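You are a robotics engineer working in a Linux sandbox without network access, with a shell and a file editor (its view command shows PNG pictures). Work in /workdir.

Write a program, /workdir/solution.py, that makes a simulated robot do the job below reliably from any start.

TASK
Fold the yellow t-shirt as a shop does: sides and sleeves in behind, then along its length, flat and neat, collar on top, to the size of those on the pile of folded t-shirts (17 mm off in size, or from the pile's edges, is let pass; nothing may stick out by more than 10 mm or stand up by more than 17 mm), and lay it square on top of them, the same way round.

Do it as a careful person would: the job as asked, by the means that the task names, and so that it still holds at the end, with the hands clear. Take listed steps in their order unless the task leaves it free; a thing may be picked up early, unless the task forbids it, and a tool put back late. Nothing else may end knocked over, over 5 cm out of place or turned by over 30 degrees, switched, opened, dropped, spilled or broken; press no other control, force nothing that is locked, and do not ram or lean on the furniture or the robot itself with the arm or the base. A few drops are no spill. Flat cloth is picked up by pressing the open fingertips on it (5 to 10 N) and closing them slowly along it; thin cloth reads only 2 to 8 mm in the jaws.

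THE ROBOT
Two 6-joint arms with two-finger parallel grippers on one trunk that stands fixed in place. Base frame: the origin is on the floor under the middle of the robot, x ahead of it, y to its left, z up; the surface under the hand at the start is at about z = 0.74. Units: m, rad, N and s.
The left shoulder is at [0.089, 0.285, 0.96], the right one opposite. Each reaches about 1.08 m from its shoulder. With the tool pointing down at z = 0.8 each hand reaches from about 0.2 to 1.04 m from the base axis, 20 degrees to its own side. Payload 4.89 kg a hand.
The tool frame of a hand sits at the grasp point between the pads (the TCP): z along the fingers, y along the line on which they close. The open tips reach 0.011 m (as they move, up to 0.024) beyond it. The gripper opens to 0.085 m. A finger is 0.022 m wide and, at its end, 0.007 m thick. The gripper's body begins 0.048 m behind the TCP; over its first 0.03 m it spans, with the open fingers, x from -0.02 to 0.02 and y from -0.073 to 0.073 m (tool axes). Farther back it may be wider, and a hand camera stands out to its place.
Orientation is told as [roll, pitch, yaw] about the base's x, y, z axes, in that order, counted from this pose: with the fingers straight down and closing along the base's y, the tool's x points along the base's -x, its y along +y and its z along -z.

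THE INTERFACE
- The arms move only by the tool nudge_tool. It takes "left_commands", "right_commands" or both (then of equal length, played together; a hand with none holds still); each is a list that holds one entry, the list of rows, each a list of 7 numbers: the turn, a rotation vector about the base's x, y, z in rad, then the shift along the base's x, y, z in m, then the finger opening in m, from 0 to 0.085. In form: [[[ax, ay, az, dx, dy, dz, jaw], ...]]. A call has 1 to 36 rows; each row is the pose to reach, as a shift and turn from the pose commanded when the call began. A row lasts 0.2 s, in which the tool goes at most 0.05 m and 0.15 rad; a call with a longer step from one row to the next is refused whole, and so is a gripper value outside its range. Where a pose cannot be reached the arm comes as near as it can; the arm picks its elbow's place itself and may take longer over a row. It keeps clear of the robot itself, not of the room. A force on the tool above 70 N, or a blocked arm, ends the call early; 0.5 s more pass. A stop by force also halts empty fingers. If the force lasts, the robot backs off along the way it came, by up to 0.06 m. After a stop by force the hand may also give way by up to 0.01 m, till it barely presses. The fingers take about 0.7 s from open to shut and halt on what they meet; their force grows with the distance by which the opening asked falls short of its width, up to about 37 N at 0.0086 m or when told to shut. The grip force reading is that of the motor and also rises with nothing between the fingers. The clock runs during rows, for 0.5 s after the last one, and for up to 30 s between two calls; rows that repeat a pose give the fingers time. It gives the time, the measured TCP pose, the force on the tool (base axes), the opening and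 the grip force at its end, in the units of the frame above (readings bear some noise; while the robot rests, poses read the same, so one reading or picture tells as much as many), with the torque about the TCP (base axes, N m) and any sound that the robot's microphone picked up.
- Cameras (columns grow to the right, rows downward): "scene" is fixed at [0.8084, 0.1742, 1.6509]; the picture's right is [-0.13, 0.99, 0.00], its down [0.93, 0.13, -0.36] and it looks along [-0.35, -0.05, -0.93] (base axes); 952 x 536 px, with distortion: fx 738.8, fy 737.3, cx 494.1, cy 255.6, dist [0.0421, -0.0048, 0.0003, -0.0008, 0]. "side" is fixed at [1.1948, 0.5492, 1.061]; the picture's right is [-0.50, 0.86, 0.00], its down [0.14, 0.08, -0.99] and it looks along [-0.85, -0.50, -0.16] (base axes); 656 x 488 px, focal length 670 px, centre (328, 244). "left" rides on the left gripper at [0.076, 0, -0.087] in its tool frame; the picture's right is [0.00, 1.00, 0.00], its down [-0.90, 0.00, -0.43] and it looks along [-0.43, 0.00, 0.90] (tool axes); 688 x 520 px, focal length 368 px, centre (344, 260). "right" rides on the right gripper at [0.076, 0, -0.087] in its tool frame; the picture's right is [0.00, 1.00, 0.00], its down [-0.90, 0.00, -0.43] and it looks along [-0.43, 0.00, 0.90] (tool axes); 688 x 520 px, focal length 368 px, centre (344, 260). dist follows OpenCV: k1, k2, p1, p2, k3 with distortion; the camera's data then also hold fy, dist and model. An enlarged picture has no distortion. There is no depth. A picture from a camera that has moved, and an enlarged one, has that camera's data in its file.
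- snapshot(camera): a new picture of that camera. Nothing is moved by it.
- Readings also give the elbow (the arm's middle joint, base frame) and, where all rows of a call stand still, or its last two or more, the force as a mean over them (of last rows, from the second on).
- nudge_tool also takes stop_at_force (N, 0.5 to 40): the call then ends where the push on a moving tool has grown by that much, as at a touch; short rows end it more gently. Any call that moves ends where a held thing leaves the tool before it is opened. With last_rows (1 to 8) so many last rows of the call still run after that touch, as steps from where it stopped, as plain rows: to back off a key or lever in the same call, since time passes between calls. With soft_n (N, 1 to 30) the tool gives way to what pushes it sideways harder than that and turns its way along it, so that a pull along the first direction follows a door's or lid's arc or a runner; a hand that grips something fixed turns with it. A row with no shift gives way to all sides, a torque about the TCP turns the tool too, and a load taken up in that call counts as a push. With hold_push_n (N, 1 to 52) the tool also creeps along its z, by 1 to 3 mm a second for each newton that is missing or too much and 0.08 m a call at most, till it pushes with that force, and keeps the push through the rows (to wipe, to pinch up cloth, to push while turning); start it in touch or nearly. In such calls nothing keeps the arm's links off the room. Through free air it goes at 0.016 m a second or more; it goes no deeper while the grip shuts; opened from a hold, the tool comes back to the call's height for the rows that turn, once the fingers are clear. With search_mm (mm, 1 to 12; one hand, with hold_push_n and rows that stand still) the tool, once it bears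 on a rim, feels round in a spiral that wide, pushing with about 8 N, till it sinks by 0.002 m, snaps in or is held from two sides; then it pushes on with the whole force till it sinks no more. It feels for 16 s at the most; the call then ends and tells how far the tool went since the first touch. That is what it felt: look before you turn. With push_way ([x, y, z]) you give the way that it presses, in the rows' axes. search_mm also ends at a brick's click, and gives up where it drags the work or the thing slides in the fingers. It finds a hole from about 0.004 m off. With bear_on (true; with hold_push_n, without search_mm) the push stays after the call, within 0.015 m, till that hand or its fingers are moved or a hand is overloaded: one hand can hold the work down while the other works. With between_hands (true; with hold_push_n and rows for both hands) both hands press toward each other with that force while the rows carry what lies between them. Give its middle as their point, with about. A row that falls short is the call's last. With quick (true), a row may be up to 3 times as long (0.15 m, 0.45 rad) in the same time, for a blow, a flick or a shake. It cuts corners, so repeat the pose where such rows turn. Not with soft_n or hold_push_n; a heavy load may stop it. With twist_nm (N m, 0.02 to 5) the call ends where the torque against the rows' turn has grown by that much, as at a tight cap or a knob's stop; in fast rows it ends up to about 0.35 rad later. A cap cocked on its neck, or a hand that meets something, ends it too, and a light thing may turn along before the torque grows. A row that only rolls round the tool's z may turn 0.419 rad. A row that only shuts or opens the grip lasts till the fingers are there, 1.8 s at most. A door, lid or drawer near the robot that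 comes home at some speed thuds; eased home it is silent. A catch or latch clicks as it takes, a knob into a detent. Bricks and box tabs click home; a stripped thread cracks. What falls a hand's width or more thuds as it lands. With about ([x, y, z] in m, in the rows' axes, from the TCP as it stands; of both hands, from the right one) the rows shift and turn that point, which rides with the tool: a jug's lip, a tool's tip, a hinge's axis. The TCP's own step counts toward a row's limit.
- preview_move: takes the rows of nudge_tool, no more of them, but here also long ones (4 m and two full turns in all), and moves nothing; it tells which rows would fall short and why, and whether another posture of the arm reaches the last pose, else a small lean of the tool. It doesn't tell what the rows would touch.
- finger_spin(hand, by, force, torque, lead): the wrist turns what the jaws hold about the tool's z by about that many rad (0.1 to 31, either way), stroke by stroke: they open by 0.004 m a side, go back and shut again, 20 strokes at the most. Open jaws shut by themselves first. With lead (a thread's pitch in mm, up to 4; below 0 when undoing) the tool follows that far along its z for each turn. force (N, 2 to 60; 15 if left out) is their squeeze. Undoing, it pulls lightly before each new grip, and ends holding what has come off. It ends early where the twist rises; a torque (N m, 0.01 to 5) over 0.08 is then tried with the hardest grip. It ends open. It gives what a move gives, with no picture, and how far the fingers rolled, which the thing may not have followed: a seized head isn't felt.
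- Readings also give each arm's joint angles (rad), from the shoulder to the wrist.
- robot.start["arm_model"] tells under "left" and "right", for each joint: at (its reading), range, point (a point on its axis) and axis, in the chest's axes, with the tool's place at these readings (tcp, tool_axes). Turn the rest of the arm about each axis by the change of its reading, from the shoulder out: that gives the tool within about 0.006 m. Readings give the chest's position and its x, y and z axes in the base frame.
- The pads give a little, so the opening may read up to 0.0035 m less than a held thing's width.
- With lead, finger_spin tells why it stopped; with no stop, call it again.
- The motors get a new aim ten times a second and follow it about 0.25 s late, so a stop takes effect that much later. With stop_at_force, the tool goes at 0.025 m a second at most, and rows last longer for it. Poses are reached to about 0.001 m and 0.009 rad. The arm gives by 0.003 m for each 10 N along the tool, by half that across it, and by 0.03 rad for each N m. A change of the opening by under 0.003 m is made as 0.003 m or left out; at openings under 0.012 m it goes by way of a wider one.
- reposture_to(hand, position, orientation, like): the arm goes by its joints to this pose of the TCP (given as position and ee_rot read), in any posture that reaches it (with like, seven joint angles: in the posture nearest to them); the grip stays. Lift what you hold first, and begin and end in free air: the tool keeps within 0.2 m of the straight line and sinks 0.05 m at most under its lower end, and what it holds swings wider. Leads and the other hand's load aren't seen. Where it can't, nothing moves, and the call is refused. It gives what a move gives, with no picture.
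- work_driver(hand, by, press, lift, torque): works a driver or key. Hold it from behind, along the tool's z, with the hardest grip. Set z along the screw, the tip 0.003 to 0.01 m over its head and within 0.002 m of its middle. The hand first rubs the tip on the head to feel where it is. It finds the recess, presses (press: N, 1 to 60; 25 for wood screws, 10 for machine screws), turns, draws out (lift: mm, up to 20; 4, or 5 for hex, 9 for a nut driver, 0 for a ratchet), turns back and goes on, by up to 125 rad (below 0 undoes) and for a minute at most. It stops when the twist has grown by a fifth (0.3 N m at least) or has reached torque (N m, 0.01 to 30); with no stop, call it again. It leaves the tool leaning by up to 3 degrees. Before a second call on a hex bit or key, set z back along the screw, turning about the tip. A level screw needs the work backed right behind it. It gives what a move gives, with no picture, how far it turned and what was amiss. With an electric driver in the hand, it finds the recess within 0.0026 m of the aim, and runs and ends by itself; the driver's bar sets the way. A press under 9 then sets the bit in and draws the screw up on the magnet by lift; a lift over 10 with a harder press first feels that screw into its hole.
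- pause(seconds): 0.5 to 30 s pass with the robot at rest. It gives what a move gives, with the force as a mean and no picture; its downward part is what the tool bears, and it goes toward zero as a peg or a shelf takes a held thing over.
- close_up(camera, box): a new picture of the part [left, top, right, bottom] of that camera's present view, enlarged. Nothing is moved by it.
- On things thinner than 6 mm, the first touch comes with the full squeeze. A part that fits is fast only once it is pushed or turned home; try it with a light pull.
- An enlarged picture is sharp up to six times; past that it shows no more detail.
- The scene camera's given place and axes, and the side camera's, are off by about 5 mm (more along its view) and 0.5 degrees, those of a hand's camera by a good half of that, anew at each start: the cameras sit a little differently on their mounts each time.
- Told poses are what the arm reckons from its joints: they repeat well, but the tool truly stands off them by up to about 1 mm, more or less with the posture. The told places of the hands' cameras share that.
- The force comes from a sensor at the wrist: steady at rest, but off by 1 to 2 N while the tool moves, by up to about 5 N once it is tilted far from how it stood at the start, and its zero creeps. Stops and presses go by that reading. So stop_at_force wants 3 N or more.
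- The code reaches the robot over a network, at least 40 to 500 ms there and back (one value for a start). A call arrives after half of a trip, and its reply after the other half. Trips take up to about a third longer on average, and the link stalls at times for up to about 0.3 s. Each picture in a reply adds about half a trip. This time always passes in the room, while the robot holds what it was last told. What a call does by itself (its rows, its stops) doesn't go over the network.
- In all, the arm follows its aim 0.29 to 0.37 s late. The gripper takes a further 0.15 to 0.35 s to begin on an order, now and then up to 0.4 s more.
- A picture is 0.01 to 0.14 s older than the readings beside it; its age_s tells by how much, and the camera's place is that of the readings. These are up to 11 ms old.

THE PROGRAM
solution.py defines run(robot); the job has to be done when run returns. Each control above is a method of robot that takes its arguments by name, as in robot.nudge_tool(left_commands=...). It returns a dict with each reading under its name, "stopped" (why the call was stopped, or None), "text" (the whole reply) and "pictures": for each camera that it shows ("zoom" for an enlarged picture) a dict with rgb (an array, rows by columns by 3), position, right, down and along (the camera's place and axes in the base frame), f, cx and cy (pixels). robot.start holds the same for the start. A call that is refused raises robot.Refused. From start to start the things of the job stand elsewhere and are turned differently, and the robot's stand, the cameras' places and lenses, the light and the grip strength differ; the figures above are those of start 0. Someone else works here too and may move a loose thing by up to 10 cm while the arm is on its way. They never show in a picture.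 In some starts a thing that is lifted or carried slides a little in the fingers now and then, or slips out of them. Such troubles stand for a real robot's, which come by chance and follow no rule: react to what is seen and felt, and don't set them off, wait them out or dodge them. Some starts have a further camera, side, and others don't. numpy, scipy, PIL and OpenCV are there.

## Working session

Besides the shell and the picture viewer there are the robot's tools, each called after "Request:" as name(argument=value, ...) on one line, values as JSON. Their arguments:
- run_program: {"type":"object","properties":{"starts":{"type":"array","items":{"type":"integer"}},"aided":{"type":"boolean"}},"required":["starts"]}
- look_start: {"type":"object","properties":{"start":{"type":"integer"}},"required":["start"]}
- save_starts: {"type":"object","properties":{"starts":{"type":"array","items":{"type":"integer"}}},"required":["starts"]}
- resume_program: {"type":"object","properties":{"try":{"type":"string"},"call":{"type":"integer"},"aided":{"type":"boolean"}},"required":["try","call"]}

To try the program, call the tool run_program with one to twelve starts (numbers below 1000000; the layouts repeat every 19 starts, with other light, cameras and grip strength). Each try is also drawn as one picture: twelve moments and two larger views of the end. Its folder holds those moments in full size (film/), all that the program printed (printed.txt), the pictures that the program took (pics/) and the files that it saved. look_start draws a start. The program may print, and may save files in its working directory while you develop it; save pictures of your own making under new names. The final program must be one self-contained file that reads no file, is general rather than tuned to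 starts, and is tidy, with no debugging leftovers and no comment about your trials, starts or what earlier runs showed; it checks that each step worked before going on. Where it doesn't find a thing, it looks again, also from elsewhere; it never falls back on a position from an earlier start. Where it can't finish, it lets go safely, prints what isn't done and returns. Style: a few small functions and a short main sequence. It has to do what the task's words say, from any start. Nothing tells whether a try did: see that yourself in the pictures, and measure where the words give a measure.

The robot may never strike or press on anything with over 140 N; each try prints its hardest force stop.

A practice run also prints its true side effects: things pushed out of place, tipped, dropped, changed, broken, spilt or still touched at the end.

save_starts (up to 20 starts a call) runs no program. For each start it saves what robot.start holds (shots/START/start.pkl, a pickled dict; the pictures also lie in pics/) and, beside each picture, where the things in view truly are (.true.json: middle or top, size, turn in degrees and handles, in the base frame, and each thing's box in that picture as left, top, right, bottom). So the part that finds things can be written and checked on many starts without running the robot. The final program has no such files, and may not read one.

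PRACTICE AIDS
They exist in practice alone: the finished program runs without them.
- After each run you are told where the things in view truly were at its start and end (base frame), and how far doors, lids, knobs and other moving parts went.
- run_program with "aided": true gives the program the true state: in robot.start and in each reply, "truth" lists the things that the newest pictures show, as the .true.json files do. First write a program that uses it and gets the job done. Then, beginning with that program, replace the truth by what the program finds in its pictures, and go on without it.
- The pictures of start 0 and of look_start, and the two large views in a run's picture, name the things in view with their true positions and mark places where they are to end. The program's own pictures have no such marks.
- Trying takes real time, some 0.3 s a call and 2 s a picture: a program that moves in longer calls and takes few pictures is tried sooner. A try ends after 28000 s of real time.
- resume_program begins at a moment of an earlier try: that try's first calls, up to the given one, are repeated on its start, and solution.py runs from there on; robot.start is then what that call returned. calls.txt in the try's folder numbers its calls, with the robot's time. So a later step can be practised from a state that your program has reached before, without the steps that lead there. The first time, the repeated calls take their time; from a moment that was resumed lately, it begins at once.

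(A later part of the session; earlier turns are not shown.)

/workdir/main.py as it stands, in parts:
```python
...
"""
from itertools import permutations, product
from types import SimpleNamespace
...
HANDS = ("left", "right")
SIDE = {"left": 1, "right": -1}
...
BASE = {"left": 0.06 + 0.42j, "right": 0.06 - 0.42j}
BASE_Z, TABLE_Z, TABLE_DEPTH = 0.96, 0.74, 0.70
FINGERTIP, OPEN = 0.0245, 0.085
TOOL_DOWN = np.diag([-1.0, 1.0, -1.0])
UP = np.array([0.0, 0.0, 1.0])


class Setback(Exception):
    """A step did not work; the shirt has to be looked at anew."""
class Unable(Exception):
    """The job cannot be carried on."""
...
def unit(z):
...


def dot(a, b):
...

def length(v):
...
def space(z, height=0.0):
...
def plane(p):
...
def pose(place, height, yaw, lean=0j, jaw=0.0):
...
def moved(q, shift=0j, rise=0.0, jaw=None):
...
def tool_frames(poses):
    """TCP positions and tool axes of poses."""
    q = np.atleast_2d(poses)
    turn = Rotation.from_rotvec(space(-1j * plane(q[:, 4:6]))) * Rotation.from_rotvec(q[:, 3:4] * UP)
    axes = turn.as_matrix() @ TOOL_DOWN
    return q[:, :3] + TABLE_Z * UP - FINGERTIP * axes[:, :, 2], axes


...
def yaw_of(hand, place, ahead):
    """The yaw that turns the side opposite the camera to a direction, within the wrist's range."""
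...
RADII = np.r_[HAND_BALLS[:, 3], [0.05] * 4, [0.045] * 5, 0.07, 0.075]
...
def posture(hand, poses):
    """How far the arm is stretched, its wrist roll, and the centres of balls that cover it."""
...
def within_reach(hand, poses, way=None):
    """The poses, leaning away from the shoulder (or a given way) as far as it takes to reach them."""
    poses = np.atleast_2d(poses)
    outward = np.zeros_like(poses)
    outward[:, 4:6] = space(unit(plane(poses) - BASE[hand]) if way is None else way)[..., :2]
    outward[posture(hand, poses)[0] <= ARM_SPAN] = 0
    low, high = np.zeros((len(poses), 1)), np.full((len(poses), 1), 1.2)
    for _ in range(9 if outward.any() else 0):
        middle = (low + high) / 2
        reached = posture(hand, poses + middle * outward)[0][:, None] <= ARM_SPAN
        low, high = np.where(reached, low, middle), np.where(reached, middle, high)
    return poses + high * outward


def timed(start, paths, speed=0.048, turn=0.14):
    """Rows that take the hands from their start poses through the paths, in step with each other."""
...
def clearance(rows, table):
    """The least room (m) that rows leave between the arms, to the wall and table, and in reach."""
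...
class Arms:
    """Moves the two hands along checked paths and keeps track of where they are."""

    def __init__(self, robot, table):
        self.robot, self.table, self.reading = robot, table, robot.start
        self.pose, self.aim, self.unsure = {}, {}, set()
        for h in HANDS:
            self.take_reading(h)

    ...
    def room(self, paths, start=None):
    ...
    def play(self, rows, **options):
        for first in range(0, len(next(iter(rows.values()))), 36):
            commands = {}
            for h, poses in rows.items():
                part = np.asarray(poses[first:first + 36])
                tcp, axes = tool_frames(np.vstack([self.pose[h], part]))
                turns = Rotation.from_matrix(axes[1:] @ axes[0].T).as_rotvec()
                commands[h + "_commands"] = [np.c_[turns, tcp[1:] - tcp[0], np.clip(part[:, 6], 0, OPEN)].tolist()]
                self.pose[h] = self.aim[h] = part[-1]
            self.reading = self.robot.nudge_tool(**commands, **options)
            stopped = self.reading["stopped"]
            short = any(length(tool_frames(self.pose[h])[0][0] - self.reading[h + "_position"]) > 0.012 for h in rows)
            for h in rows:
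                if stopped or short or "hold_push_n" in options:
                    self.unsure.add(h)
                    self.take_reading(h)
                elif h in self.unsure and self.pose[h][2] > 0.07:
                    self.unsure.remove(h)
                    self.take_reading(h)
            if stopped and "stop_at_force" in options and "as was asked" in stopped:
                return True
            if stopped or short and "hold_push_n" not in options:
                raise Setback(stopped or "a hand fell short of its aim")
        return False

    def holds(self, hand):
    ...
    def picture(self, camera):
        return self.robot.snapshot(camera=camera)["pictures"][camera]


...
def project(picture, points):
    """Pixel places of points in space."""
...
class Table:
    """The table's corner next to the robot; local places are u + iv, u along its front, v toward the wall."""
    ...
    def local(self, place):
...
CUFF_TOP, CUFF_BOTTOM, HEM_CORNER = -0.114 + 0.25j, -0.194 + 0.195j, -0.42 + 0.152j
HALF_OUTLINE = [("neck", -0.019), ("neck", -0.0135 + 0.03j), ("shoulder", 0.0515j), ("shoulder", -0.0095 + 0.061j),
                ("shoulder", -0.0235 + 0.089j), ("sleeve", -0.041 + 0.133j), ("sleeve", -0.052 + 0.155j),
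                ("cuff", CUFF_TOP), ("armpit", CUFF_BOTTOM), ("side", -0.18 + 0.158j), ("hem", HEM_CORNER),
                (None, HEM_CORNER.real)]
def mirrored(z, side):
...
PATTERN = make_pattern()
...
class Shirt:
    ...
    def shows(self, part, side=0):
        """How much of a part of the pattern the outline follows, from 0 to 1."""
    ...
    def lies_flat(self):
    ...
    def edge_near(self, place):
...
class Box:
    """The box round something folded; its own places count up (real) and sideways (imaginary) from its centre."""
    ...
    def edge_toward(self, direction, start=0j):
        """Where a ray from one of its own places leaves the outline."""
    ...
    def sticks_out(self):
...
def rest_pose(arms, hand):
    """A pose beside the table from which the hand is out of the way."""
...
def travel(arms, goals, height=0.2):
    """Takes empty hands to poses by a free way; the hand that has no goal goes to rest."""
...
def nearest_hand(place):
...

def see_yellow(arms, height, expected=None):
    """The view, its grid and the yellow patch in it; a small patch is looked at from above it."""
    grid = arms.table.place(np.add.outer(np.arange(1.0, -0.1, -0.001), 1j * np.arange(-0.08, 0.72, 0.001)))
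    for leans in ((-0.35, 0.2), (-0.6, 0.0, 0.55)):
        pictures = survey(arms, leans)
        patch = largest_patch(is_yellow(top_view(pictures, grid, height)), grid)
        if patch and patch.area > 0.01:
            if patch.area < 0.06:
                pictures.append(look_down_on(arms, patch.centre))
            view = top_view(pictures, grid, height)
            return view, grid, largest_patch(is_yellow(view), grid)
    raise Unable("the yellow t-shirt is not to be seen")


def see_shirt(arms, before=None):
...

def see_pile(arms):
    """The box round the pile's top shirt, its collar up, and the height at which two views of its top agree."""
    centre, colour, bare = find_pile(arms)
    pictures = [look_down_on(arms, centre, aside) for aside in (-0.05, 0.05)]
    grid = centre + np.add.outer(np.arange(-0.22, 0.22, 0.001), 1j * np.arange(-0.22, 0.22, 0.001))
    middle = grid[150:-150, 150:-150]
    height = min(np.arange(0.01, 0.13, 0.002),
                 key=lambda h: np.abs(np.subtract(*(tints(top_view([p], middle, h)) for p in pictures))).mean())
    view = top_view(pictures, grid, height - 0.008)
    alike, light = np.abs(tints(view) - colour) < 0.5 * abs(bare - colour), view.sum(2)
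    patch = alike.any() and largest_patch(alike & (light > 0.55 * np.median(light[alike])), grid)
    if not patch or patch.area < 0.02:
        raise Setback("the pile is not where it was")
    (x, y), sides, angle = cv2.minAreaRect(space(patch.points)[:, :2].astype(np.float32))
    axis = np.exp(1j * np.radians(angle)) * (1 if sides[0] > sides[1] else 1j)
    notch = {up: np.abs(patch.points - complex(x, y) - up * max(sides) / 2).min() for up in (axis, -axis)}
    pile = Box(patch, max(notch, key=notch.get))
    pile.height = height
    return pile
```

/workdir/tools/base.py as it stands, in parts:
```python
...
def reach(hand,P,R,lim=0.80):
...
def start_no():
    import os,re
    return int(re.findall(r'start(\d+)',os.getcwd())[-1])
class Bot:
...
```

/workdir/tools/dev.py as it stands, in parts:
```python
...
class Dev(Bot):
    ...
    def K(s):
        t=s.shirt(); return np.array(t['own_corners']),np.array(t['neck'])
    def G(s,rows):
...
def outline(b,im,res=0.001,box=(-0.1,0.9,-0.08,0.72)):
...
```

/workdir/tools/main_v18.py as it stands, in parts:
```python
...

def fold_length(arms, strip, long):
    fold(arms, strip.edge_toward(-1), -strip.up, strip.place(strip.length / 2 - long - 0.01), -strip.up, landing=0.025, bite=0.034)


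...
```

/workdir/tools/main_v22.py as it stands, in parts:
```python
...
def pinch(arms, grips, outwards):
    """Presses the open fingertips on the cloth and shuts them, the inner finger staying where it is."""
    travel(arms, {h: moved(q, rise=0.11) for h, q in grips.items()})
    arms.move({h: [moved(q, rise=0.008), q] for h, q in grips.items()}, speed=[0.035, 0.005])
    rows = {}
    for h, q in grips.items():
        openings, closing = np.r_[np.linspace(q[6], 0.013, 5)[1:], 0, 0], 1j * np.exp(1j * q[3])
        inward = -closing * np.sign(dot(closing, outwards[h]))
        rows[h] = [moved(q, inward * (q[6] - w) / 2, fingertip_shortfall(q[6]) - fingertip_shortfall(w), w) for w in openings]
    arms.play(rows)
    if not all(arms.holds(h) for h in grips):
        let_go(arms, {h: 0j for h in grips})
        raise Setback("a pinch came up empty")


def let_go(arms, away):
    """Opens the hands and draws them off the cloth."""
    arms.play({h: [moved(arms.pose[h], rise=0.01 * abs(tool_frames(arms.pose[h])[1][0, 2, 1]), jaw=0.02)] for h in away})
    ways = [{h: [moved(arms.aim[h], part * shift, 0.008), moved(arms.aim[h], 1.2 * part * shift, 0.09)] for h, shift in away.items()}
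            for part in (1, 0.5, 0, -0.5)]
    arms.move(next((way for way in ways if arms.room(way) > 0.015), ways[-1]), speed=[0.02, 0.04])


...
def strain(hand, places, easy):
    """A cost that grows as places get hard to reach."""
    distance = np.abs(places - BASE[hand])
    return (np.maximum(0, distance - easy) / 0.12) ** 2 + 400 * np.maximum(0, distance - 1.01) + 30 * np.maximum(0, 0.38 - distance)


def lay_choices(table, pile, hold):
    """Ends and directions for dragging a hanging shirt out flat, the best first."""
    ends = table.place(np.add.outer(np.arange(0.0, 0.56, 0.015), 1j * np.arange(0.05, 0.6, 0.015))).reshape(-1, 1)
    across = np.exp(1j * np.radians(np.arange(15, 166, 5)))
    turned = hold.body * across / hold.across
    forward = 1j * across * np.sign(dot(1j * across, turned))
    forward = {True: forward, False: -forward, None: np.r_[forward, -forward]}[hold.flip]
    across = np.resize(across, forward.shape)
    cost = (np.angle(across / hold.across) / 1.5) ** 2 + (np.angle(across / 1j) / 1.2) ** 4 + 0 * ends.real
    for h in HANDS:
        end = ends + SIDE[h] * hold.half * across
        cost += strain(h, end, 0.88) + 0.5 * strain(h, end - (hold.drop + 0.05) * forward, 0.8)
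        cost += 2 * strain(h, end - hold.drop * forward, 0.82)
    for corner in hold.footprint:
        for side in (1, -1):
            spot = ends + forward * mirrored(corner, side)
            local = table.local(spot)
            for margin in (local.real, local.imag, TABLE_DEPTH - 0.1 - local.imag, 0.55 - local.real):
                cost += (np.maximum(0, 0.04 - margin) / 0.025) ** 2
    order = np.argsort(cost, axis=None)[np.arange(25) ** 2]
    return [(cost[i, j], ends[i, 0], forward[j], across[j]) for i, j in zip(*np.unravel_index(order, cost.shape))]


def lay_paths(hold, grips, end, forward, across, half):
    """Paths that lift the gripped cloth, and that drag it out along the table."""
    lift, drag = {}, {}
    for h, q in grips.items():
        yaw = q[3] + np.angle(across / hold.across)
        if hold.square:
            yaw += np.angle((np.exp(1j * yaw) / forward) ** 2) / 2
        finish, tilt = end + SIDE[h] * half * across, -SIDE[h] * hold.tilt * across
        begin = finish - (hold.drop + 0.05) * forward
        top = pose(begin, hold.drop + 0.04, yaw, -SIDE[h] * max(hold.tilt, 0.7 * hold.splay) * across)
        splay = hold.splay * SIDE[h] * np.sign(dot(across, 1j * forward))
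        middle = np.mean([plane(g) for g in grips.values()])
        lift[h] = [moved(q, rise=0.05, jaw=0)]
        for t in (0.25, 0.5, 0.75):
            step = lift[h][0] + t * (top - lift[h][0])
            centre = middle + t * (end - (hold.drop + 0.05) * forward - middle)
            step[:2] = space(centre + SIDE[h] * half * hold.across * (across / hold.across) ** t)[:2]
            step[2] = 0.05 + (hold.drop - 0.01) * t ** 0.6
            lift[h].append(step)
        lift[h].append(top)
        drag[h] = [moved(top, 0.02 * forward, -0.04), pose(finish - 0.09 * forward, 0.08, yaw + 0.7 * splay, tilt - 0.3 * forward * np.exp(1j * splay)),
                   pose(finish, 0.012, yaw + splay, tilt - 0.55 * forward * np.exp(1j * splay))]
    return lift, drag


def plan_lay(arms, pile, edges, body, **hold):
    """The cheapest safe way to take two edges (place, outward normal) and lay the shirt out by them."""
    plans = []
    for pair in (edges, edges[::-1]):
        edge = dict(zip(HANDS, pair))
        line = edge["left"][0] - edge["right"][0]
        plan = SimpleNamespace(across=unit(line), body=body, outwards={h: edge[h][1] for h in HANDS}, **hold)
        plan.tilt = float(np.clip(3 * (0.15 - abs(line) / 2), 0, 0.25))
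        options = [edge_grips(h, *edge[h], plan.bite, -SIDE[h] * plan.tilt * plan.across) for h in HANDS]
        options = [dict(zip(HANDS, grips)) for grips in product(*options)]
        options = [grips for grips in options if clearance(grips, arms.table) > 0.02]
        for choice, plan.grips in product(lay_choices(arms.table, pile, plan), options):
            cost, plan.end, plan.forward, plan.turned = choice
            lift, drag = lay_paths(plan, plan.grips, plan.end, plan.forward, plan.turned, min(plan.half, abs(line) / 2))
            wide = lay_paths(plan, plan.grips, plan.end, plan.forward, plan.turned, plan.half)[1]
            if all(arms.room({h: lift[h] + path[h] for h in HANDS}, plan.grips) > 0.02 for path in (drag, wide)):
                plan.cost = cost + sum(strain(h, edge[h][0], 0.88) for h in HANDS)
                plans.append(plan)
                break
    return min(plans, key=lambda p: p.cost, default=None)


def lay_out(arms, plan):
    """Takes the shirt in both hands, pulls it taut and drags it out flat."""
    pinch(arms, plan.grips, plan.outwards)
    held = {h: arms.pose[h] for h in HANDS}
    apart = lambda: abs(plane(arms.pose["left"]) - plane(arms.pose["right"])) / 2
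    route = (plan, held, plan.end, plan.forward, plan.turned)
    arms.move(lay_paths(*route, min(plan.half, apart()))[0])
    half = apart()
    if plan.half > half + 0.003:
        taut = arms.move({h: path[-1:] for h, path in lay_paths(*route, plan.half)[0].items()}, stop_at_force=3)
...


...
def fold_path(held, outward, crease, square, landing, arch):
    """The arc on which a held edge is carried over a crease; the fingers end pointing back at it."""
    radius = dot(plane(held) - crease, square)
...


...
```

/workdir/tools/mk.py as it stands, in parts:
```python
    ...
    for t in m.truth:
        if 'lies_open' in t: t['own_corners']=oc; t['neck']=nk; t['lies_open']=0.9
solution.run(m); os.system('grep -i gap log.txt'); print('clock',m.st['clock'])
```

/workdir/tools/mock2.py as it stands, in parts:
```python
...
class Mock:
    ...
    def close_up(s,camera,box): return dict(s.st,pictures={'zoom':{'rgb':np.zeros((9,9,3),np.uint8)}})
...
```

View /workdir/viz/a.jpg

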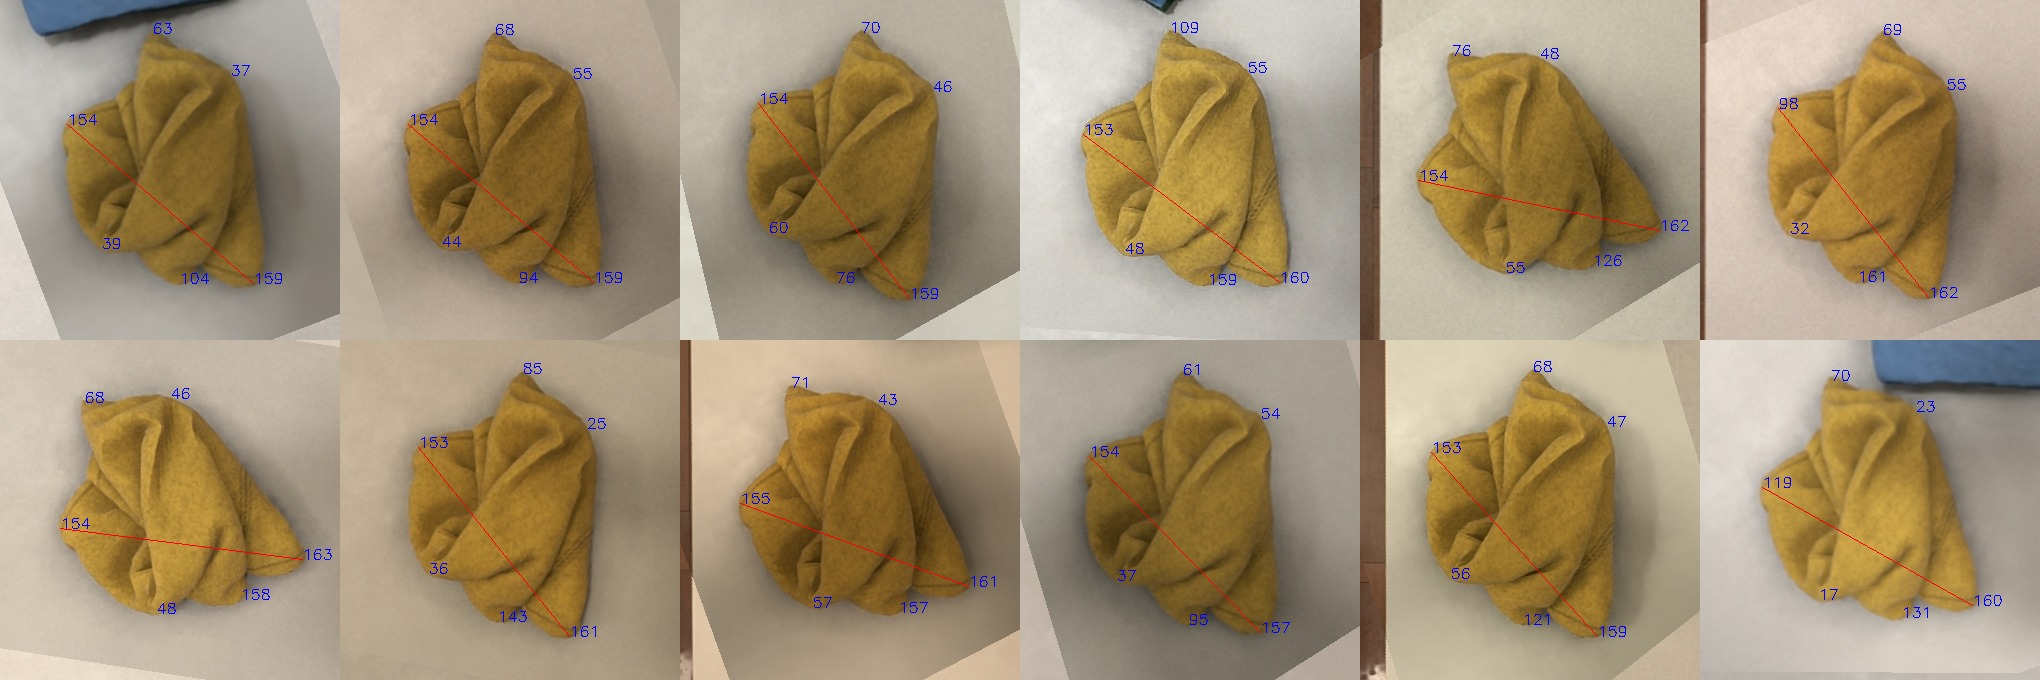

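```bash
cd /workdir && sed -i 's/view = top_view(pictures, grid, height - 0.008)/view = top_view(pictures, grid, height - 0.002)/; s/def see_yellow(arms, height, expected=None)/def see_yellow(arms, height)/' main.py && cat >> main.py <<'EOF'
# ---------------------------------------------------------------- gripping

def fingertip_shortfall(opening):
    return FINGERTIP - np.interp(opening, [0, 0.02, 0.04, 0.06, 0.085], [0.0245, 0.0247, 0.023, 0.0193, 0.011])


def strain(hand, places, easy):
    """A cost that grows as places get hard to reach."""
    distance = np.abs(places - BASE[hand])
    return (np.maximum(0, distance - easy) / 0.12) ** 2 + 400 * np.maximum(0, distance - 1.01) + 30 * np.maximum(0, 0.38 - distance)


def easiest(arms, options):
    """Of options (cost, paths, ...), the easiest that has room, if any; a hand without a path rests."""
    def effort(option):
        return option[0] + sum(strain(h, plane(np.array(p)), 0.7).max() + 0.05 * abs(posture(h, p)[1]).max() for h, p in option[1].items())

    rest = {h: rest_pose(arms, h) for h in HANDS}
    for option in sorted(options, key=effort):
        above = {h: moved(p[0], rise=0.11) for h, p in option[1].items()}
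        if arms.room({h: p + [moved(p[-1], rise=0.09)] for h, p in option[1].items()}, {**rest, **above}) > 0.02:
            return option
    return None


def edge_grips(hand, edge, outward, bite, tilt=0j, gap=0.009, slant=0.05):
    """Poses with one open finger just outside an edge of the cloth and one, a little higher, pressing on it.

    Far out the hand leans along its pads, for which it may have to turn a little against the edge.
    """
    opening = bite + gap
    for twist in (0, 0.25, -0.25, 0.5, -0.5):
        closing = outward * np.exp(1j * twist)
        place = edge - (bite - opening / 2) * closing
        pads = 1j * closing * np.sign(dot(1j * closing, place - BASE[hand]))
        q = within_reach(hand, pose(place, 0.0, np.angle(pads), pads * dot(tilt, pads) - slant * closing, opening), pads)[0]
        if length(q[4:6]) < 0.7:
            q[2] = 0.009 * abs(tool_frames(q)[1][0, 2, 0]) + (slant - 0.05) * opening / 2 - fingertip_shortfall(opening) - 0.0005
            grips = [np.r_[q[:3], yaw_of(hand, place, ahead), q[4:]] for ahead in (pads, -pads)]
            return sorted(grips, key=lambda grip: abs(posture(hand, grip)[1][0]))
    return []


def closing_rows(grip, outward):
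    """Poses that shut the fingers along the cloth, the inner finger staying where it is."""
    closing = 1j * np.exp(1j * grip[3])
    inward = -closing * np.sign(dot(closing, outward))
    return [moved(grip, inward * (grip[6] - w) / 2, fingertip_shortfall(grip[6]) - fingertip_shortfall(w), w)
            for w in np.r_[np.linspace(grip[6], 0.013, 5)[1:], 0, 0]]


def pinch(arms, grips, outwards):
    """Presses the open fingertips on the cloth, shuts them and makes sure that they hold it."""
    travel(arms, {h: moved(q, rise=0.11) for h, q in grips.items()})
    arms.move({h: [moved(q, rise=0.008), q] for h, q in grips.items()}, speed=[0.035, 0.005])
    arms.play({h: closing_rows(q, outwards[h]) for h, q in grips.items()})
    if not all(arms.holds(h) for h in grips):
        raise Setback("a pinch came up empty")


def let_go(arms, away):
    """Opens the hands and draws them off the cloth."""
    arms.play({h: [moved(arms.pose[h], rise=0.01 * abs(tool_frames(arms.pose[h])[1][0, 2, 1]), jaw=0.02)] for h in away})
    ways = [{h: [moved(arms.aim[h], part * shift, 0.008), moved(arms.aim[h], 1.2 * part * shift, 0.09)] for h, shift in away.items()}
            for part in (1, 0.5, 0, -0.5)]
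    arms.move(next((way for way in ways if arms.room(way) > 0.015), ways[-1]), speed=[0.02, 0.04])


def put_down(arms):
    """Lowers whatever the hands may hold over the table and lets it go."""
    shut = [h for h in HANDS if arms.pose[h][6] < 0.01]
    high = [h for h in shut if arms.pose[h][2] > 0.1 and arms.holds(h)]
    if high:
        middle = np.mean([arms.table.local(plane(arms.pose[h])) for h in high])
        shift = arms.table.place(complex(*np.clip([middle.real, middle.imag], 0.15, 0.35))) - arms.table.place(middle)
        with suppress(Setback):
            arms.move({h: [moved(arms.aim[h], shift), moved(arms.aim[h], shift, 0.06 - arms.aim[h][2])] for h in high})
    if shut:
        with suppress(Setback):
            let_go(arms, {h: 0j for h in shut})


@contextmanager
def recovering(arms):
    """Ends a step that meets a setback with the cloth put down."""
    try:
        yield
    except Setback as setback:
        print("Setback:", setback)
        put_down(arms)


def press(arms, place, along, level, opening):
    """Sets the open fingertips, in a row along a direction, down on cloth that rests at a level; gives the hand."""
    hand = nearest_hand(place)
    pads = 1j * along * np.sign(dot(1j * along, place - BASE[hand]))
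    q = within_reach(hand, pose(place, level + 0.06, yaw_of(hand, place, pads), jaw=opening), pads)[0]
    low = level + np.abs(tool_frames(q)[1][0, 2]) @ [0.011, 0.007 + opening / 2, -fingertip_shortfall(opening)]
    travel(arms, {hand: q}, level + 0.06)
    arms.move({hand: [moved(q, rise=low + 0.035 - q[2])]}, 0.02)
    arms.move({hand: [moved(q, rise=low - q[2])]}, 0.005, stop_at_force=5)
    return hand


# ---------------------------------------------------------------- spreading the shirt out

def lay_choices(table, pile, hold):
    """Ends and directions for dragging a hanging shirt out flat, the best first."""
    ends = table.place(np.add.outer(np.arange(0.0, 0.6, 0.015), 1j * np.arange(0.05, 0.6, 0.015))).reshape(-1, 1)
    across = np.exp(1j * np.radians(np.arange(15, 166, 5)))
    if hold.body is None:
        across, forward = np.r_[across, across], np.r_[1j * across, -1j * across]
    else:
        forward = 1j * across * np.sign(dot(1j * hold.across, hold.body))
    cost = (np.angle(across / hold.across) / 1.5) ** 2 + (np.angle(across / 1j) / 1.2) ** 4 + 0 * ends.real
    for h in HANDS:
        end = ends + SIDE[h] * hold.half * across
        cost += strain(h, end, 0.88) + 0.5 * strain(h, end - (hold.drop + 0.05) * forward, 0.8)
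        cost += 2 * strain(h, end - hold.drop * forward, 0.82)
        for spot in hold.next_grips:
            cost += strain(h, ends + spot.real * forward + SIDE[h] * spot.imag * across, 0.86)
    free = table.local(pile.points).real.min()
    for corner, side in product(hold.footprint, (1, -1)):
        spot = table.local(ends + forward * mirrored(corner, side))
        for margin in (spot.real, spot.imag, TABLE_DEPTH - 0.1 - spot.imag, free - spot.real):
            cost += (np.maximum(0, 0.04 - margin) / 0.025) ** 2
    order = np.argsort(cost, axis=None)[np.arange(25) ** 2]
    return [(cost[i, j], ends[i, 0], forward[j], across[j]) for i, j in zip(*np.unravel_index(order, cost.shape))]


def lay_paths(plan, grips, half):
    """Paths that lift the gripped cloth, and that drag it out along the table."""
    lift, drag, forward, across = {}, {}, plan.forward, plan.turned
    middle, begin = np.mean([plane(q) for q in grips.values()]), plan.end - (plan.drop + 0.05) * forward
    for h, q in grips.items():
        yaw = q[3] + np.angle(across / plan.across)
        if plan.splay:
            yaw += np.angle((np.exp(1j * yaw) / forward) ** 2) / 2
        finish, tilt = plan.end + SIDE[h] * half * across, -SIDE[h] * plan.tilt * across
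        top = pose(begin + SIDE[h] * half * across, plan.drop + 0.04, yaw, -SIDE[h] * max(plan.tilt, 0.7 * plan.splay) * across)
        lift[h] = [moved(q, rise=0.05, jaw=0)]
        for t in (0.25, 0.5, 0.75):
            place = middle + t * (begin - middle) + SIDE[h] * half * plan.across * (across / plan.across) ** t
            lift[h].append(np.r_[space(place, 0.05 + (plan.drop - 0.01) * t ** 0.6), (lift[h][0] + t * (top - lift[h][0]))[3:]])
        lift[h].append(top)
        splay = plan.splay * SIDE[h] * np.sign(dot(across, 1j * forward))
        trailing = -forward * np.exp(1j * splay)
        drag[h] = [moved(top, 0.02 * forward, -0.04), pose(finish - 0.09 * forward, 0.08, yaw + 0.7 * splay, tilt + 0.3 * trailing),
                   pose(finish, 0.012, yaw + splay, tilt + 0.55 * trailing)]
    return lift, drag


def plan_lay(arms, pile, edges, **hold):
    """The cheapest safe way to take two edges (place, outward normal) and lay the shirt out by them."""
    plans = []
    for pair in (edges, edges[::-1]):
        edge = dict(zip(HANDS, pair))
        line = edge["left"][0] - edge["right"][0]
        plan = SimpleNamespace(across=unit(line), outwards={h: edge[h][1] for h in HANDS}, **hold)
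        plan.tilt = float(np.clip(3 * (0.15 - abs(line) / 2), 0, 0.25))
        options = [edge_grips(h, *edge[h], plan.bite, -SIDE[h] * plan.tilt * plan.across) for h in HANDS]
        options = [dict(zip(HANDS, grips)) for grips in product(*options)]
        options = [grips for grips in options if clearance(grips, arms.table) > 0.02]
        for (cost, plan.end, plan.forward, plan.turned), plan.grips in product(lay_choices(arms.table, pile, plan), options):
            lift, drag = lay_paths(plan, plan.grips, min(plan.half, abs(line) / 2))
            wide = lay_paths(plan, plan.grips, plan.half)[1]
            if all(arms.room({h: lift[h] + path[h] for h in HANDS}, plan.grips) > 0.02 for path in (drag, wide)):
                plan.cost = cost + sum(strain(h, edge[h][0], 0.88) for h in HANDS)
                plans.append(plan)
                break
    return min(plans, key=lambda p: p.cost, default=None)


def lay_out(arms, plan):
    """Takes the shirt in both hands, pulls it taut and drags it out flat."""
    def half_apart():
        return abs(plane(arms.pose["left"]) - plane(arms.pose["right"])) / 2

    pinch(arms, plan.grips, plan.outwards)
    held = dict(arms.pose)
    arms.move(lay_paths(plan, held, min(plan.half, half_apart()))[0])
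    half = half_apart()
    if plan.half > half + 0.003:
        taut = arms.move({h: path[-1:] for h, path in lay_paths(plan, held, plan.half)[0].items()}, stop_at_force=3)
        half = half_apart() - 0.008 * taut
    arms.move(lay_paths(plan, held, half)[1])
    let_go(arms, {h: -0.035 * unit(plane(arms.pose[h][4:6])) for h in HANDS})


def by_shoulders(arms, pile, shirt):
    """A lay by the shoulders, as far out as they lie flat, that turns the shirt over."""
    line, out, edges = np.array([z for _, z in HALF_OUTLINE[3:8]]), np.arange(SHOULDER_GRIP, 0.135, -0.005), []
    for side in (1, -1):
        spots = shirt.place(np.interp(out, line.imag, line.real) + 1j * out, side)
        misses = [max(0.006, abs(shirt.edge_near(spot) - spot)) for spot in spots]
        edges.append((shirt.edge_near(spots[np.argmin(misses)]), shirt.up * np.exp(0.53j * side)))
    return plan_lay(arms, pile, edges, body=-shirt.up, half=SHOULDER_GRIP + 0.005, drop=0.35, bite=0.028, splay=0.53,
                    footprint=[z + 0.085 for z in (0.05j, CUFF_TOP, HEM_CORNER)],
                    next_grips=[0.05 + 0.07j, -0.33 + 0.07j] if shirt.face_up else [])


def by_corners(arms, pile, shirt, skip):
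    """A lay by two good corners that lie far apart."""
    pairs = sorted(combinations(shirt.corners(), 2), key=lambda ab: -abs(ab[0][0] - ab[1][0]) - ab[0][2] - ab[1][2])
    for a, b in pairs[skip:skip + 1]:
        return plan_lay(arms, pile, [a[:2], b[:2]], body=None, half=0.24, drop=0.34, bite=0.036, splay=0.0,
                        footprint=[0.24j, -0.33 + 0.12j], next_grips=[])
    return None


def draw_nearer(arms, shirt):
    """Slides the shirt toward the part of the table that both hands reach best."""
    places = arms.table.place(np.add.outer(np.arange(0.2, 0.4, 0.01), 1j * np.arange(0.2, 0.4, 0.01))).ravel()
    shift = places[sum(strain(h, places, 0.6) for h in HANDS).argmin()] - shirt.centre
    hand = press(arms, shirt.centre, 1j * unit(shirt.centre - BASE[nearest_hand(shirt.centre)]), 0.001, 0.06)
    arms.move({hand: [moved(arms.aim[hand], shift), moved(arms.aim[hand], shift, 0.09)]}, 0.03)


def spread(arms, pile):
    """Lays the shirt out again and again till it lies flat on its face."""
    stuck = 0
    for _ in range(14):
        with recovering(arms):
            shirt = see_shirt(arms)
            if shirt.lies_flat() and not shirt.face_up:
                return shirt
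            plan = by_shoulders(arms, pile, shirt) if shirt.match > 145 and stuck < 2 else by_corners(arms, pile, shirt, stuck // 2)
            stuck = 0 if plan else stuck + 1
            if plan:
                lay_out(arms, plan)
            else:
                draw_nearer(arms, shirt)
    raise Unable("the t-shirt does not come to lie flat")


# ---------------------------------------------------------------- folding

def fold_path(held, outward, crease, square, landing, arch):
    """The arc on which a held edge is carried over a crease; the fingers end pointing back at it."""
    radius = dot(plane(held) - crease, square)
    path = []
    for t in np.linspace(0, 1, 9)[1:]:
        step = moved(held, -radius * (1 - np.cos(np.pi * t)) * square, arch * radius * np.sin(np.pi * t) + landing * t ** 0.5, 0.0)
        turn = 2 * t * np.angle(square / outward)
        step[3] += turn
        step[4:6] += space(0.65 * t * outward * np.exp(1j * turn))[:2]
        path.append(step)
    return path


def fold(arms, edges, crease, square, landing, arch, bite):
    """Folds one or two edges (place, outward normal) over a crease square to a direction, if they are in reach."""
    options = []
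    for hands in permutations(HANDS, len(edges)):
        outwards = {h: edge[1] for h, edge in zip(hands, edges)}
        across = unit(sum(SIDE[h] * edge[0] for h, edge in zip(hands, edges))) if len(edges) == 2 else 0j
        ways = [[(3 * tilt ** 2, [q] + fold_path(closing_rows(q, edge[1])[-1], edge[1], crease, square, landing, arch))
                 for tilt in ((0, 0.25, 0.45, 0.65) if across else (0,))
                 for q in edge_grips(h, *edge, bite, -SIDE[h] * tilt * across)] for h, edge in zip(hands, edges)]
        for way in product(*ways):
            costs, paths = zip(*way)
            options.append((sum(costs) + (np.angle((across or 1j) / 1j) / 1.3) ** 4, dict(zip(hands, paths)), outwards))
    best = easiest(arms, options)
    if best:
        _, paths, outwards = best
        pinch(arms, {h: path[0] for h, path in paths.items()}, outwards)
        arms.move({h: path[1:] for h, path in paths.items()}, speed=0.04)
        let_go(arms, {h: -0.035 * square ** 2 / outwards[h] for h in paths})
    return bool(best)


def loose_edges(shirt, side, crease, square):
    """The cuff and the hem's corner of one side, as far as they still lie beyond the crease."""
    beyond, down = dot(shirt.points - crease, square), dot(shirt.neck - shirt.points, shirt.up)
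    edges = []
    if beyond[down < 0.25].max() > 0.065:
        k = np.abs(shirt.points - shirt.place(0.45 * CUFF_TOP + 0.55 * CUFF_BOTTOM, side)).argmin()
        facing = shirt.normals[np.arange(k - 12, k + 13) % len(shirt.points)].mean()
        edges.append((shirt.points[k], square * np.exp(1j * np.clip(np.angle(facing / square), -0.7, 0.7))))
    if dot(shirt.hem_corners[side] - crease, square) > 0.03:
        edges.append((shirt.edge_near(shirt.hem_corners[side] + 0.02 * shirt.up + 0.004 * square), square))
    return edges


def fold_sides(arms, shirt, pile):
    """Folds both sides with their sleeves onto the back, to the pile's width; gives the strip that is left."""
    hem = sum(shirt.hem_corners.values()) / 2
    for side in (1, -1):
        for _ in range(4):
            up = unit(shirt.neck - hem)
            crease = shirt.neck + up * (-0.026 + 1j * side * (pile.width / 2 + SHOULDER_EXTRA))
            square = 1j * side * unit(crease - hem - 1j * side * up * (pile.width / 2 - HEM_TAPER))
            edges = loose_edges(shirt, side, crease, square)
            if not edges:
                break
            with recovering(arms):
                any(fold(arms, some, crease + 0.004 * square, square, 0.016, 0.8, 0.028) for some in (edges, edges[:1]))
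            shirt = see_shirt(arms, shirt)
            if shirt.shows("neck") < 0.3:
                raise Setback("the t-shirt has shifted")
    strip = Box(shirt, unit(shirt.neck - hem))
    if abs(strip.width - pile.width) > 0.025 or strip.sticks_out() > 0.03:
        raise Setback("the sides do not lie folded in")
    return strip


def fold_length(arms, strip, pile):
    """Folds the strip's collar end over its hem, to the pile's length; gives the bundle, which lies face up."""
    for _ in range(3):
        crease = strip.place(strip.length / 2 - pile.length - LENGTH_EXTRA)
        edges = [(strip.edge_toward(1, 0.07j * side), strip.up) for side in (1, -1)]
        with recovering(arms):
            if not fold(arms, edges, crease, strip.up, 0.025, ARCH, 0.036):
                fold(arms, [(strip.edge_toward(1), strip.up)], crease, strip.up, 0.025, ARCH, 0.05)
        patch = see_yellow(arms, 0.018)[2]
        strip, bundle = Box(patch, strip.up), Box(patch, -strip.up)
        if bundle.length < 0.37:
            return bundle
    raise Setback("the collar end does not fold over")


# ---------------------------------------------------------------- onto the pile

# The held edge's way up onto the pile: how far it has still to go, and its height over the pile.
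CLIMB = [(0.22, 0.026), (0.18, 0.061), (0.12, 0.091), (0.08, 0.101), (0.045, 0.091), (0.018, 0.056), (0.0, 0.024)]
TRAIL = 0.13


def tow_path(held, heading, end, way, run_up, level):
    """Poses that swing a bundle round its trailing part, line it up with a way and draw it up onto a level."""
    def towing(place, height, turn):
        return pose(place, height, held[3] + turn, plane(held[4:6]) * np.exp(1j * turn))

    axle, lined_up = plane(held) - TRAIL * heading, end - (run_up + TRAIL) * way
    first = np.angle((lined_up - axle) / heading)
    whole = first + np.angle(way / (lined_up - axle))
    flat = [towing(centre + TRAIL * heading * np.exp(1j * turn), 0.018, turn)
            for centre, a, b in ((axle, 0, first), (lined_up, first, whole)) for turn in np.linspace(a, b, 2 + int(abs(b - a) / 0.3))]
    flat.append(towing(end - 0.24 * way, 0.018, whole))
    return flat, [towing(end - short * way, level + height, whole) for short, height in CLIMB]


def stack(arms, bundle, pile, bite=0.045):
    """Tows the bundle by one side onto the pile and pats that side flat."""
    hand = nearest_hand(pile.centre)
    side = 1j * np.sign(dot(1j * pile.up, arms.table.along))
    heading, way = bundle.up * side, pile.up * side
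    end, options = pile.centre + (bundle.width / 2 - EDGE_AHEAD) * way, []
    for q, run_up in product(edge_grips(hand, bundle.edge_toward(side), heading, bite, gap=0.012, slant=0.1), np.arange(0.245, 0.45, 0.03)):
        flat, climb = tow_path(closing_rows(q, heading)[-1], heading, end, way, run_up, pile.height)
        turning = np.abs(np.diff(np.array(flat)[:, 3])).sum()
        tail = arms.table.local(end - (run_up + TRAIL) * way)
        options.append((turning - 2 * run_up + 40 * max(0, 0.1 - min(tail.real, tail.imag)), {hand: [q] + flat + climb}))
    best = easiest(arms, options)
    if not best:
        raise Setback("the pile is out of reach from where the t-shirt lies")
    path = best[1][hand]
    pinch(arms, {hand: path[0]}, {hand: heading})
    arms.move({hand: path[1:]}, 0.03)
    let_go(arms, {hand: 0.02 * way})
    press(arms, end + 0.012 * way - 0.015 * pile.up, pile.up, pile.height + 0.006, 0.05)
    arms.move({hand: [moved(arms.aim[hand], rise=0.07)]}, 0.02)


def misfit(bundle, pile):
    """How far the bundle's corners are from the pile's, along or across it."""
    corners = np.array([1 + 1j, 1 - 1j, -1 + 1j, -1 - 1j]) / 2
    off = np.subtract(*(box.place(corners.real * box.length + 1j * corners.imag * box.width) for box in (bundle, pile))) / pile.up
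    return max(np.abs(off.real).max(), np.abs(off.imag).max())


def run(robot):
    arms = Arms(robot, Table([robot.start["pictures"][camera] for camera in ("scene", *HANDS)]))
    try:
        for _ in range(3):
            with recovering(arms):
                pile = see_pile(arms)
                shirt = spread(arms, pile)
                strip = fold_sides(arms, shirt, pile)
                bundle = fold_length(arms, strip, pile)
                pile = see_pile(arms)
                stack(arms, bundle, pile)
                print("misfit", misfit(Box(see_yellow(arms, pile.height + 0.018)[2], pile.up), pile))
                break
    except Unable as reason:
        print("Not done:", reason)
    with recovering(arms):
        travel(arms, {})
EOF
python3 - <<'EOF'
s=open('/workdir/main.py').read()
s=s.replace("from itertools import permutations, product","from contextlib import contextmanager, suppress\nfrom itertools import combinations, permutations, product")
s=s.replace("UP = np.array([0.0, 0.0, 1.0])\n","UP = np.array([0.0, 0.0, 1.0])\nSHOULDER_GRIP, SHOULDER_EXTRA, HEM_TAPER, LENGTH_EXTRA, ARCH, EDGE_AHEAD = 0.17, 0.005, 0.015, 0.022, 0.5, 0.03\n")
open('/workdir/main.py','w').write(s)
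EOF
cat > tools/hooks.py <<'EOF'
import sys,time,os,re,json; sys.path.insert(0,'/workdir')
import numpy as np, cv2, main
from main import *
def say(*a):
    with open('log.txt','a') as f: print(*a,file=f)
main.print=lambda *a:say('   PRINT',*a)
def start_no(): return int(re.findall(r'start(\d+)',os.getcwd())[-1])
def start_data(i=None):
    import pickle
    return pickle.load(open(f'/workdir/shots/{(start_no() if i is None else i)%19}/start.pkl','rb'))
def saved_table(i=None):
    s=start_data(i); return Table([s['pictures'][c] for c in ('scene','left','right')])
S=SimpleNamespace(n=0,k=0,truth={},t0=time.time(),arms=None)
def keep(r):
    for t in (r.get('truth') or []): S.truth[t['name']]=t
def truth(name):
    for n,t in S.truth.items():
        if name in n: return t
def caller():
    f=sys._getframe(2); out=[]
    while f and len(out)<6:
        n=f.f_code.co_name
        if n not in('play','move','picture','<lambda>','call','run','<genexpr>','<listcomp>','<module>','wrapped') and not n.startswith('_'): out.append(n)
        f=f.f_back
    return '<'.join(out[:3])
class Logged:
    def __init__(s,r):
        s.r=r; s.start=r.start; s.Refused=r.Refused; keep(r.start); say('begin',time.ctime())
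    def __getattr__(s,name):
        def call(**kw):
            r=getattr(s.r,name)(**kw); S.n+=1; keep(r); t=truth('yellow')
            if name=='nudge_tool':
                say(f"[{S.n} t={r.get('clock')} w={time.time()-S.t0:.0f}] {caller()}",*[f"| {h[0]} {r[h+'_position']} F{r[h+'_force']} j{r[h+'_gripper_width']}" for h in HANDS if h+'_commands' in kw],(r.get('stopped') or '')[:110])
            else: say(f'[{S.n}] {name}',kw,caller())
            if t and name!='nudge_tool': say('      K',t.get('own_corners'),'n',t.get('neck'),'top',t['top_z'],'open',t.get('lies_open'),'c',t.get('centre'))
            return r
        return call
def save(name,rgb):
    S.k+=1; cv2.imwrite(f'top{S.k:02d}_{name}.png',rgb[...,::-1])
def px(grid,z):
    a=(z-grid[0,0]); return int(round(dot(a,grid[0,1]-grid[0,0])/abs(grid[0,1]-grid[0,0])**2)),int(round(dot(a,grid[1,0]-grid[0,0])/abs(grid[1,0]-grid[0,0])**2))
def wrap(owner,name,after=None,before=None):
    f=getattr(owner,name)
    def wrapped(*a,**k):
        if before: before(*a,**k)
        r=f(*a,**k)
        if after: after(r,*a,**k)
        return r
    setattr(owner,name,wrapped)
def _shirt(r,s,view,grid,patch,before=None):
    im=view.copy()
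    for q,m in list(zip(s.neck+s.up*PATTERN.points,s.met))[::3]: cv2.circle(im,px(grid,q),2,(0,255,0) if m>.5 else (255,0,0),-1)
    cv2.putText(im,'%d %s'%(s.match,'ok' if s.lies_flat() else ''),(90,1070),0,1.3,(0,255,255),2)
    save('shirt',im[380:,40:720])
    say('   SHIRT area %.3f up %s score %.0f'%(s.area,s.face_up,s.match),{p:(round(float(s.shows(p,1)),2),round(float(s.shows(p,-1)),2)) for p in ('neck','shoulder','sleeve','cuff','armpit','side','hem')})
wrap(Shirt,'__init__',_shirt)
def _seen(r,*a,**k): S.view,S.grid=r[:2]
wrap(main,'see_yellow',_seen)
def _arms(r,s,*a): S.arms=s
wrap(Arms,'__init__',_arms)
def _plan(arms,plan):
    t=arms.table; say('   PLAN cost %.2f end %s forward %.0f grips'%(plan.cost,np.round(t.local(plan.end),3),np.degrees(np.angle(np.conj(plan.forward/t.along)))),{h:(complex(np.round(t.local(plane(q)),3)),q[3:6].round(2).tolist()) for h,q in plan.grips.items()})
wrap(main,'lay_out',before=_plan)
def _pinch(arms,grips,out): say('   PINCH',{h:(complex(np.round(arms.table.local(plane(q)),3)),'lean %.2f'%length(q[4:6])) for h,q in grips.items()})
wrap(main,'pinch',before=_pinch)
def _pile(p,arms): S.pile=p; say('   PILE',np.round(p.centre,3),'local',np.round(arms.table.local(p.centre),3),'yaw %.1f size %.3f %.3f h %.3f'%(np.degrees(np.angle(p.up/1j)),p.length,p.width,p.height))
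wrap(main,'see_pile',_pile)
def show_box(b,name,other=None):
    c=b if other is None else other
    g=c.centre+c.up*np.add.outer(np.arange(1,-1,-1/250),1j*np.arange(1,-1,-1/250))*(0.24 if b.length>0.3 else 0.16)
    rows,cols=(((g-S.grid[0,0])/(e-S.grid[0,0])).real.astype(np.float32) for e in (S.grid[1,0],S.grid[0,1]))
    im=cv2.remap(S.view,cols,rows,cv2.INTER_CUBIC)
    for x,col in ((b,(0,255,0)),(other,(255,0,0))):
        if x is not None: cv2.polylines(im,[np.array([px(g,x.place(a*x.length/2+1j*k*x.width/2)) for a,k in ((1,1),(1,-1),(-1,-1),(-1,1))])],True,col,1)
    t=truth('yellow'); top=t['top_z'] if t else 0
    cv2.putText(im,'%.0fx%.0f out %.0f top %.0f'%(1000*b.length,1000*b.width,1000*b.sticks_out(),1000*(top-.74)),(5,490),0,0.9,(0,0,255),2)
    save(name,im); say('   BOX',name,'%.3f x %.3f'%(b.length,b.width),'extent',np.round([b.outline.real.min(),b.outline.imag.min(),b.outline.imag.max()],3),'top %.3f'%top,'local',np.round(S.arms.table.local(b.centre),3))
wrap(main,'fold_sides',lambda r,*a:show_box(r,'strip'))
wrap(main,'fold_length',lambda r,*a:show_box(r,'bundle'))
def _misfit(r,b,p):
    show_box(b,'onpile',p); say('   RESULT off (up,side) mm',np.round(1000*(b.centre-p.centre)/p.up,1),'turn %.1f'%np.degrees(np.angle(b.up/p.up)),'misfit %.0f'%(1000*r))
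wrap(main,'misfit',_misfit)
def why(arms,paths,start=None):
    rows=timed(start or arms.aim,paths); B={}; out={}
    for h in HANDS:
        span,roll,B[h]=posture(h,rows[h])
        out[h]=dict(span=span.max().round(3),roll=abs(roll).max().round(2),wall=(TABLE_DEPTH-arms.table.local(plane(B[h])).imag-RADII).min().round(3),table=((B[h][:,5:,2]-RADII[5:]).min()-TABLE_Z).round(3))
    ap=length(B['left'][:,:,None]-B['right'][:,None])-RADII[:,None]-RADII
    return {h:{k:float(v) for k,v in o.items()} for h,o in out.items()},float(ap.min().round(3)),[int(i) for i in np.unravel_index(ap.argmin(),ap.shape)]
def _easiest(r,arms,options):
    if r is None:
        rest={h:rest_pose(arms,h) for h in HANDS}; say('   NO OPTION of',len(options))
        for o in sorted(options,key=lambda o:o[0])[:4]: say('   WHY',list(o[1]),why(arms,{h:p[1:] for h,p in o[1].items()},{**rest,**{h:p[0] for h,p in o[1].items()}}))
wrap(main,'easiest',_easiest)
_move=Arms.move
def move(s,paths,*a,**k):
    try: return _move(s,paths,*a,**k)
    except Setback as e:
        if 'no room' in str(e): say('   NOROOM',caller(),why(s,paths),'from',{h:s.aim[h].round(2).tolist() for h in HANDS},'now %.3f'%clearance(s.pose,s.table),'to',{h:p[-1].round(2).tolist() for h,p in paths.items()})
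        raise
Arms.move=move
def side_at(robot,place,z,size=0.22):
    p=start_data()['pictures'].get('side')
    if p is None: return
    c,r=project(p,space(np.array([place]),z)); w=p['f']*size/length(space(place,z)-p['position']); H,W=p['rgb'].shape[:2]
    box=[int(np.clip(c[0]-w,0,W-20)),int(np.clip(r[0]-w*.75,0,H-20)),int(np.clip(c[0]+w,20,W)),int(np.clip(r[0]+w*.75,20,H))]
    try: save('side',robot.close_up(camera='side',box=box)['pictures']['zoom']['rgb'])
    except robot.Refused as e: say('refused',e)
def sweep(pictures,grid,low,high,step=0.0015,win=7):
    hs=np.arange(low,high,step); score=[]
    for h in hs:
        V=[]
        for p in pictures:
            g=cv2.remap(p['rgb'].astype(np.float32).sum(2),*project(p,space(grid,TABLE_Z+h)),cv2.INTER_LINEAR)
            g=cv2.GaussianBlur(g,(0,0),0.8)-cv2.GaussianBlur(g,(0,0),3); V.append(g/np.sqrt(cv2.GaussianBlur(g*g,(0,0),win/2)+0.3))
        score.append(cv2.GaussianBlur(sum(a*b for a,b in zip(V,V[1:])),(0,0),win/2))
    score=np.array(score); return hs[score.argmax(0)],score.max(0)/(len(pictures)-1)
EOF
python3 -c "
import sys; sys.path.insert(0,'tools'); import hooks"; wc -l main.py
```

```text
968 main.py
```

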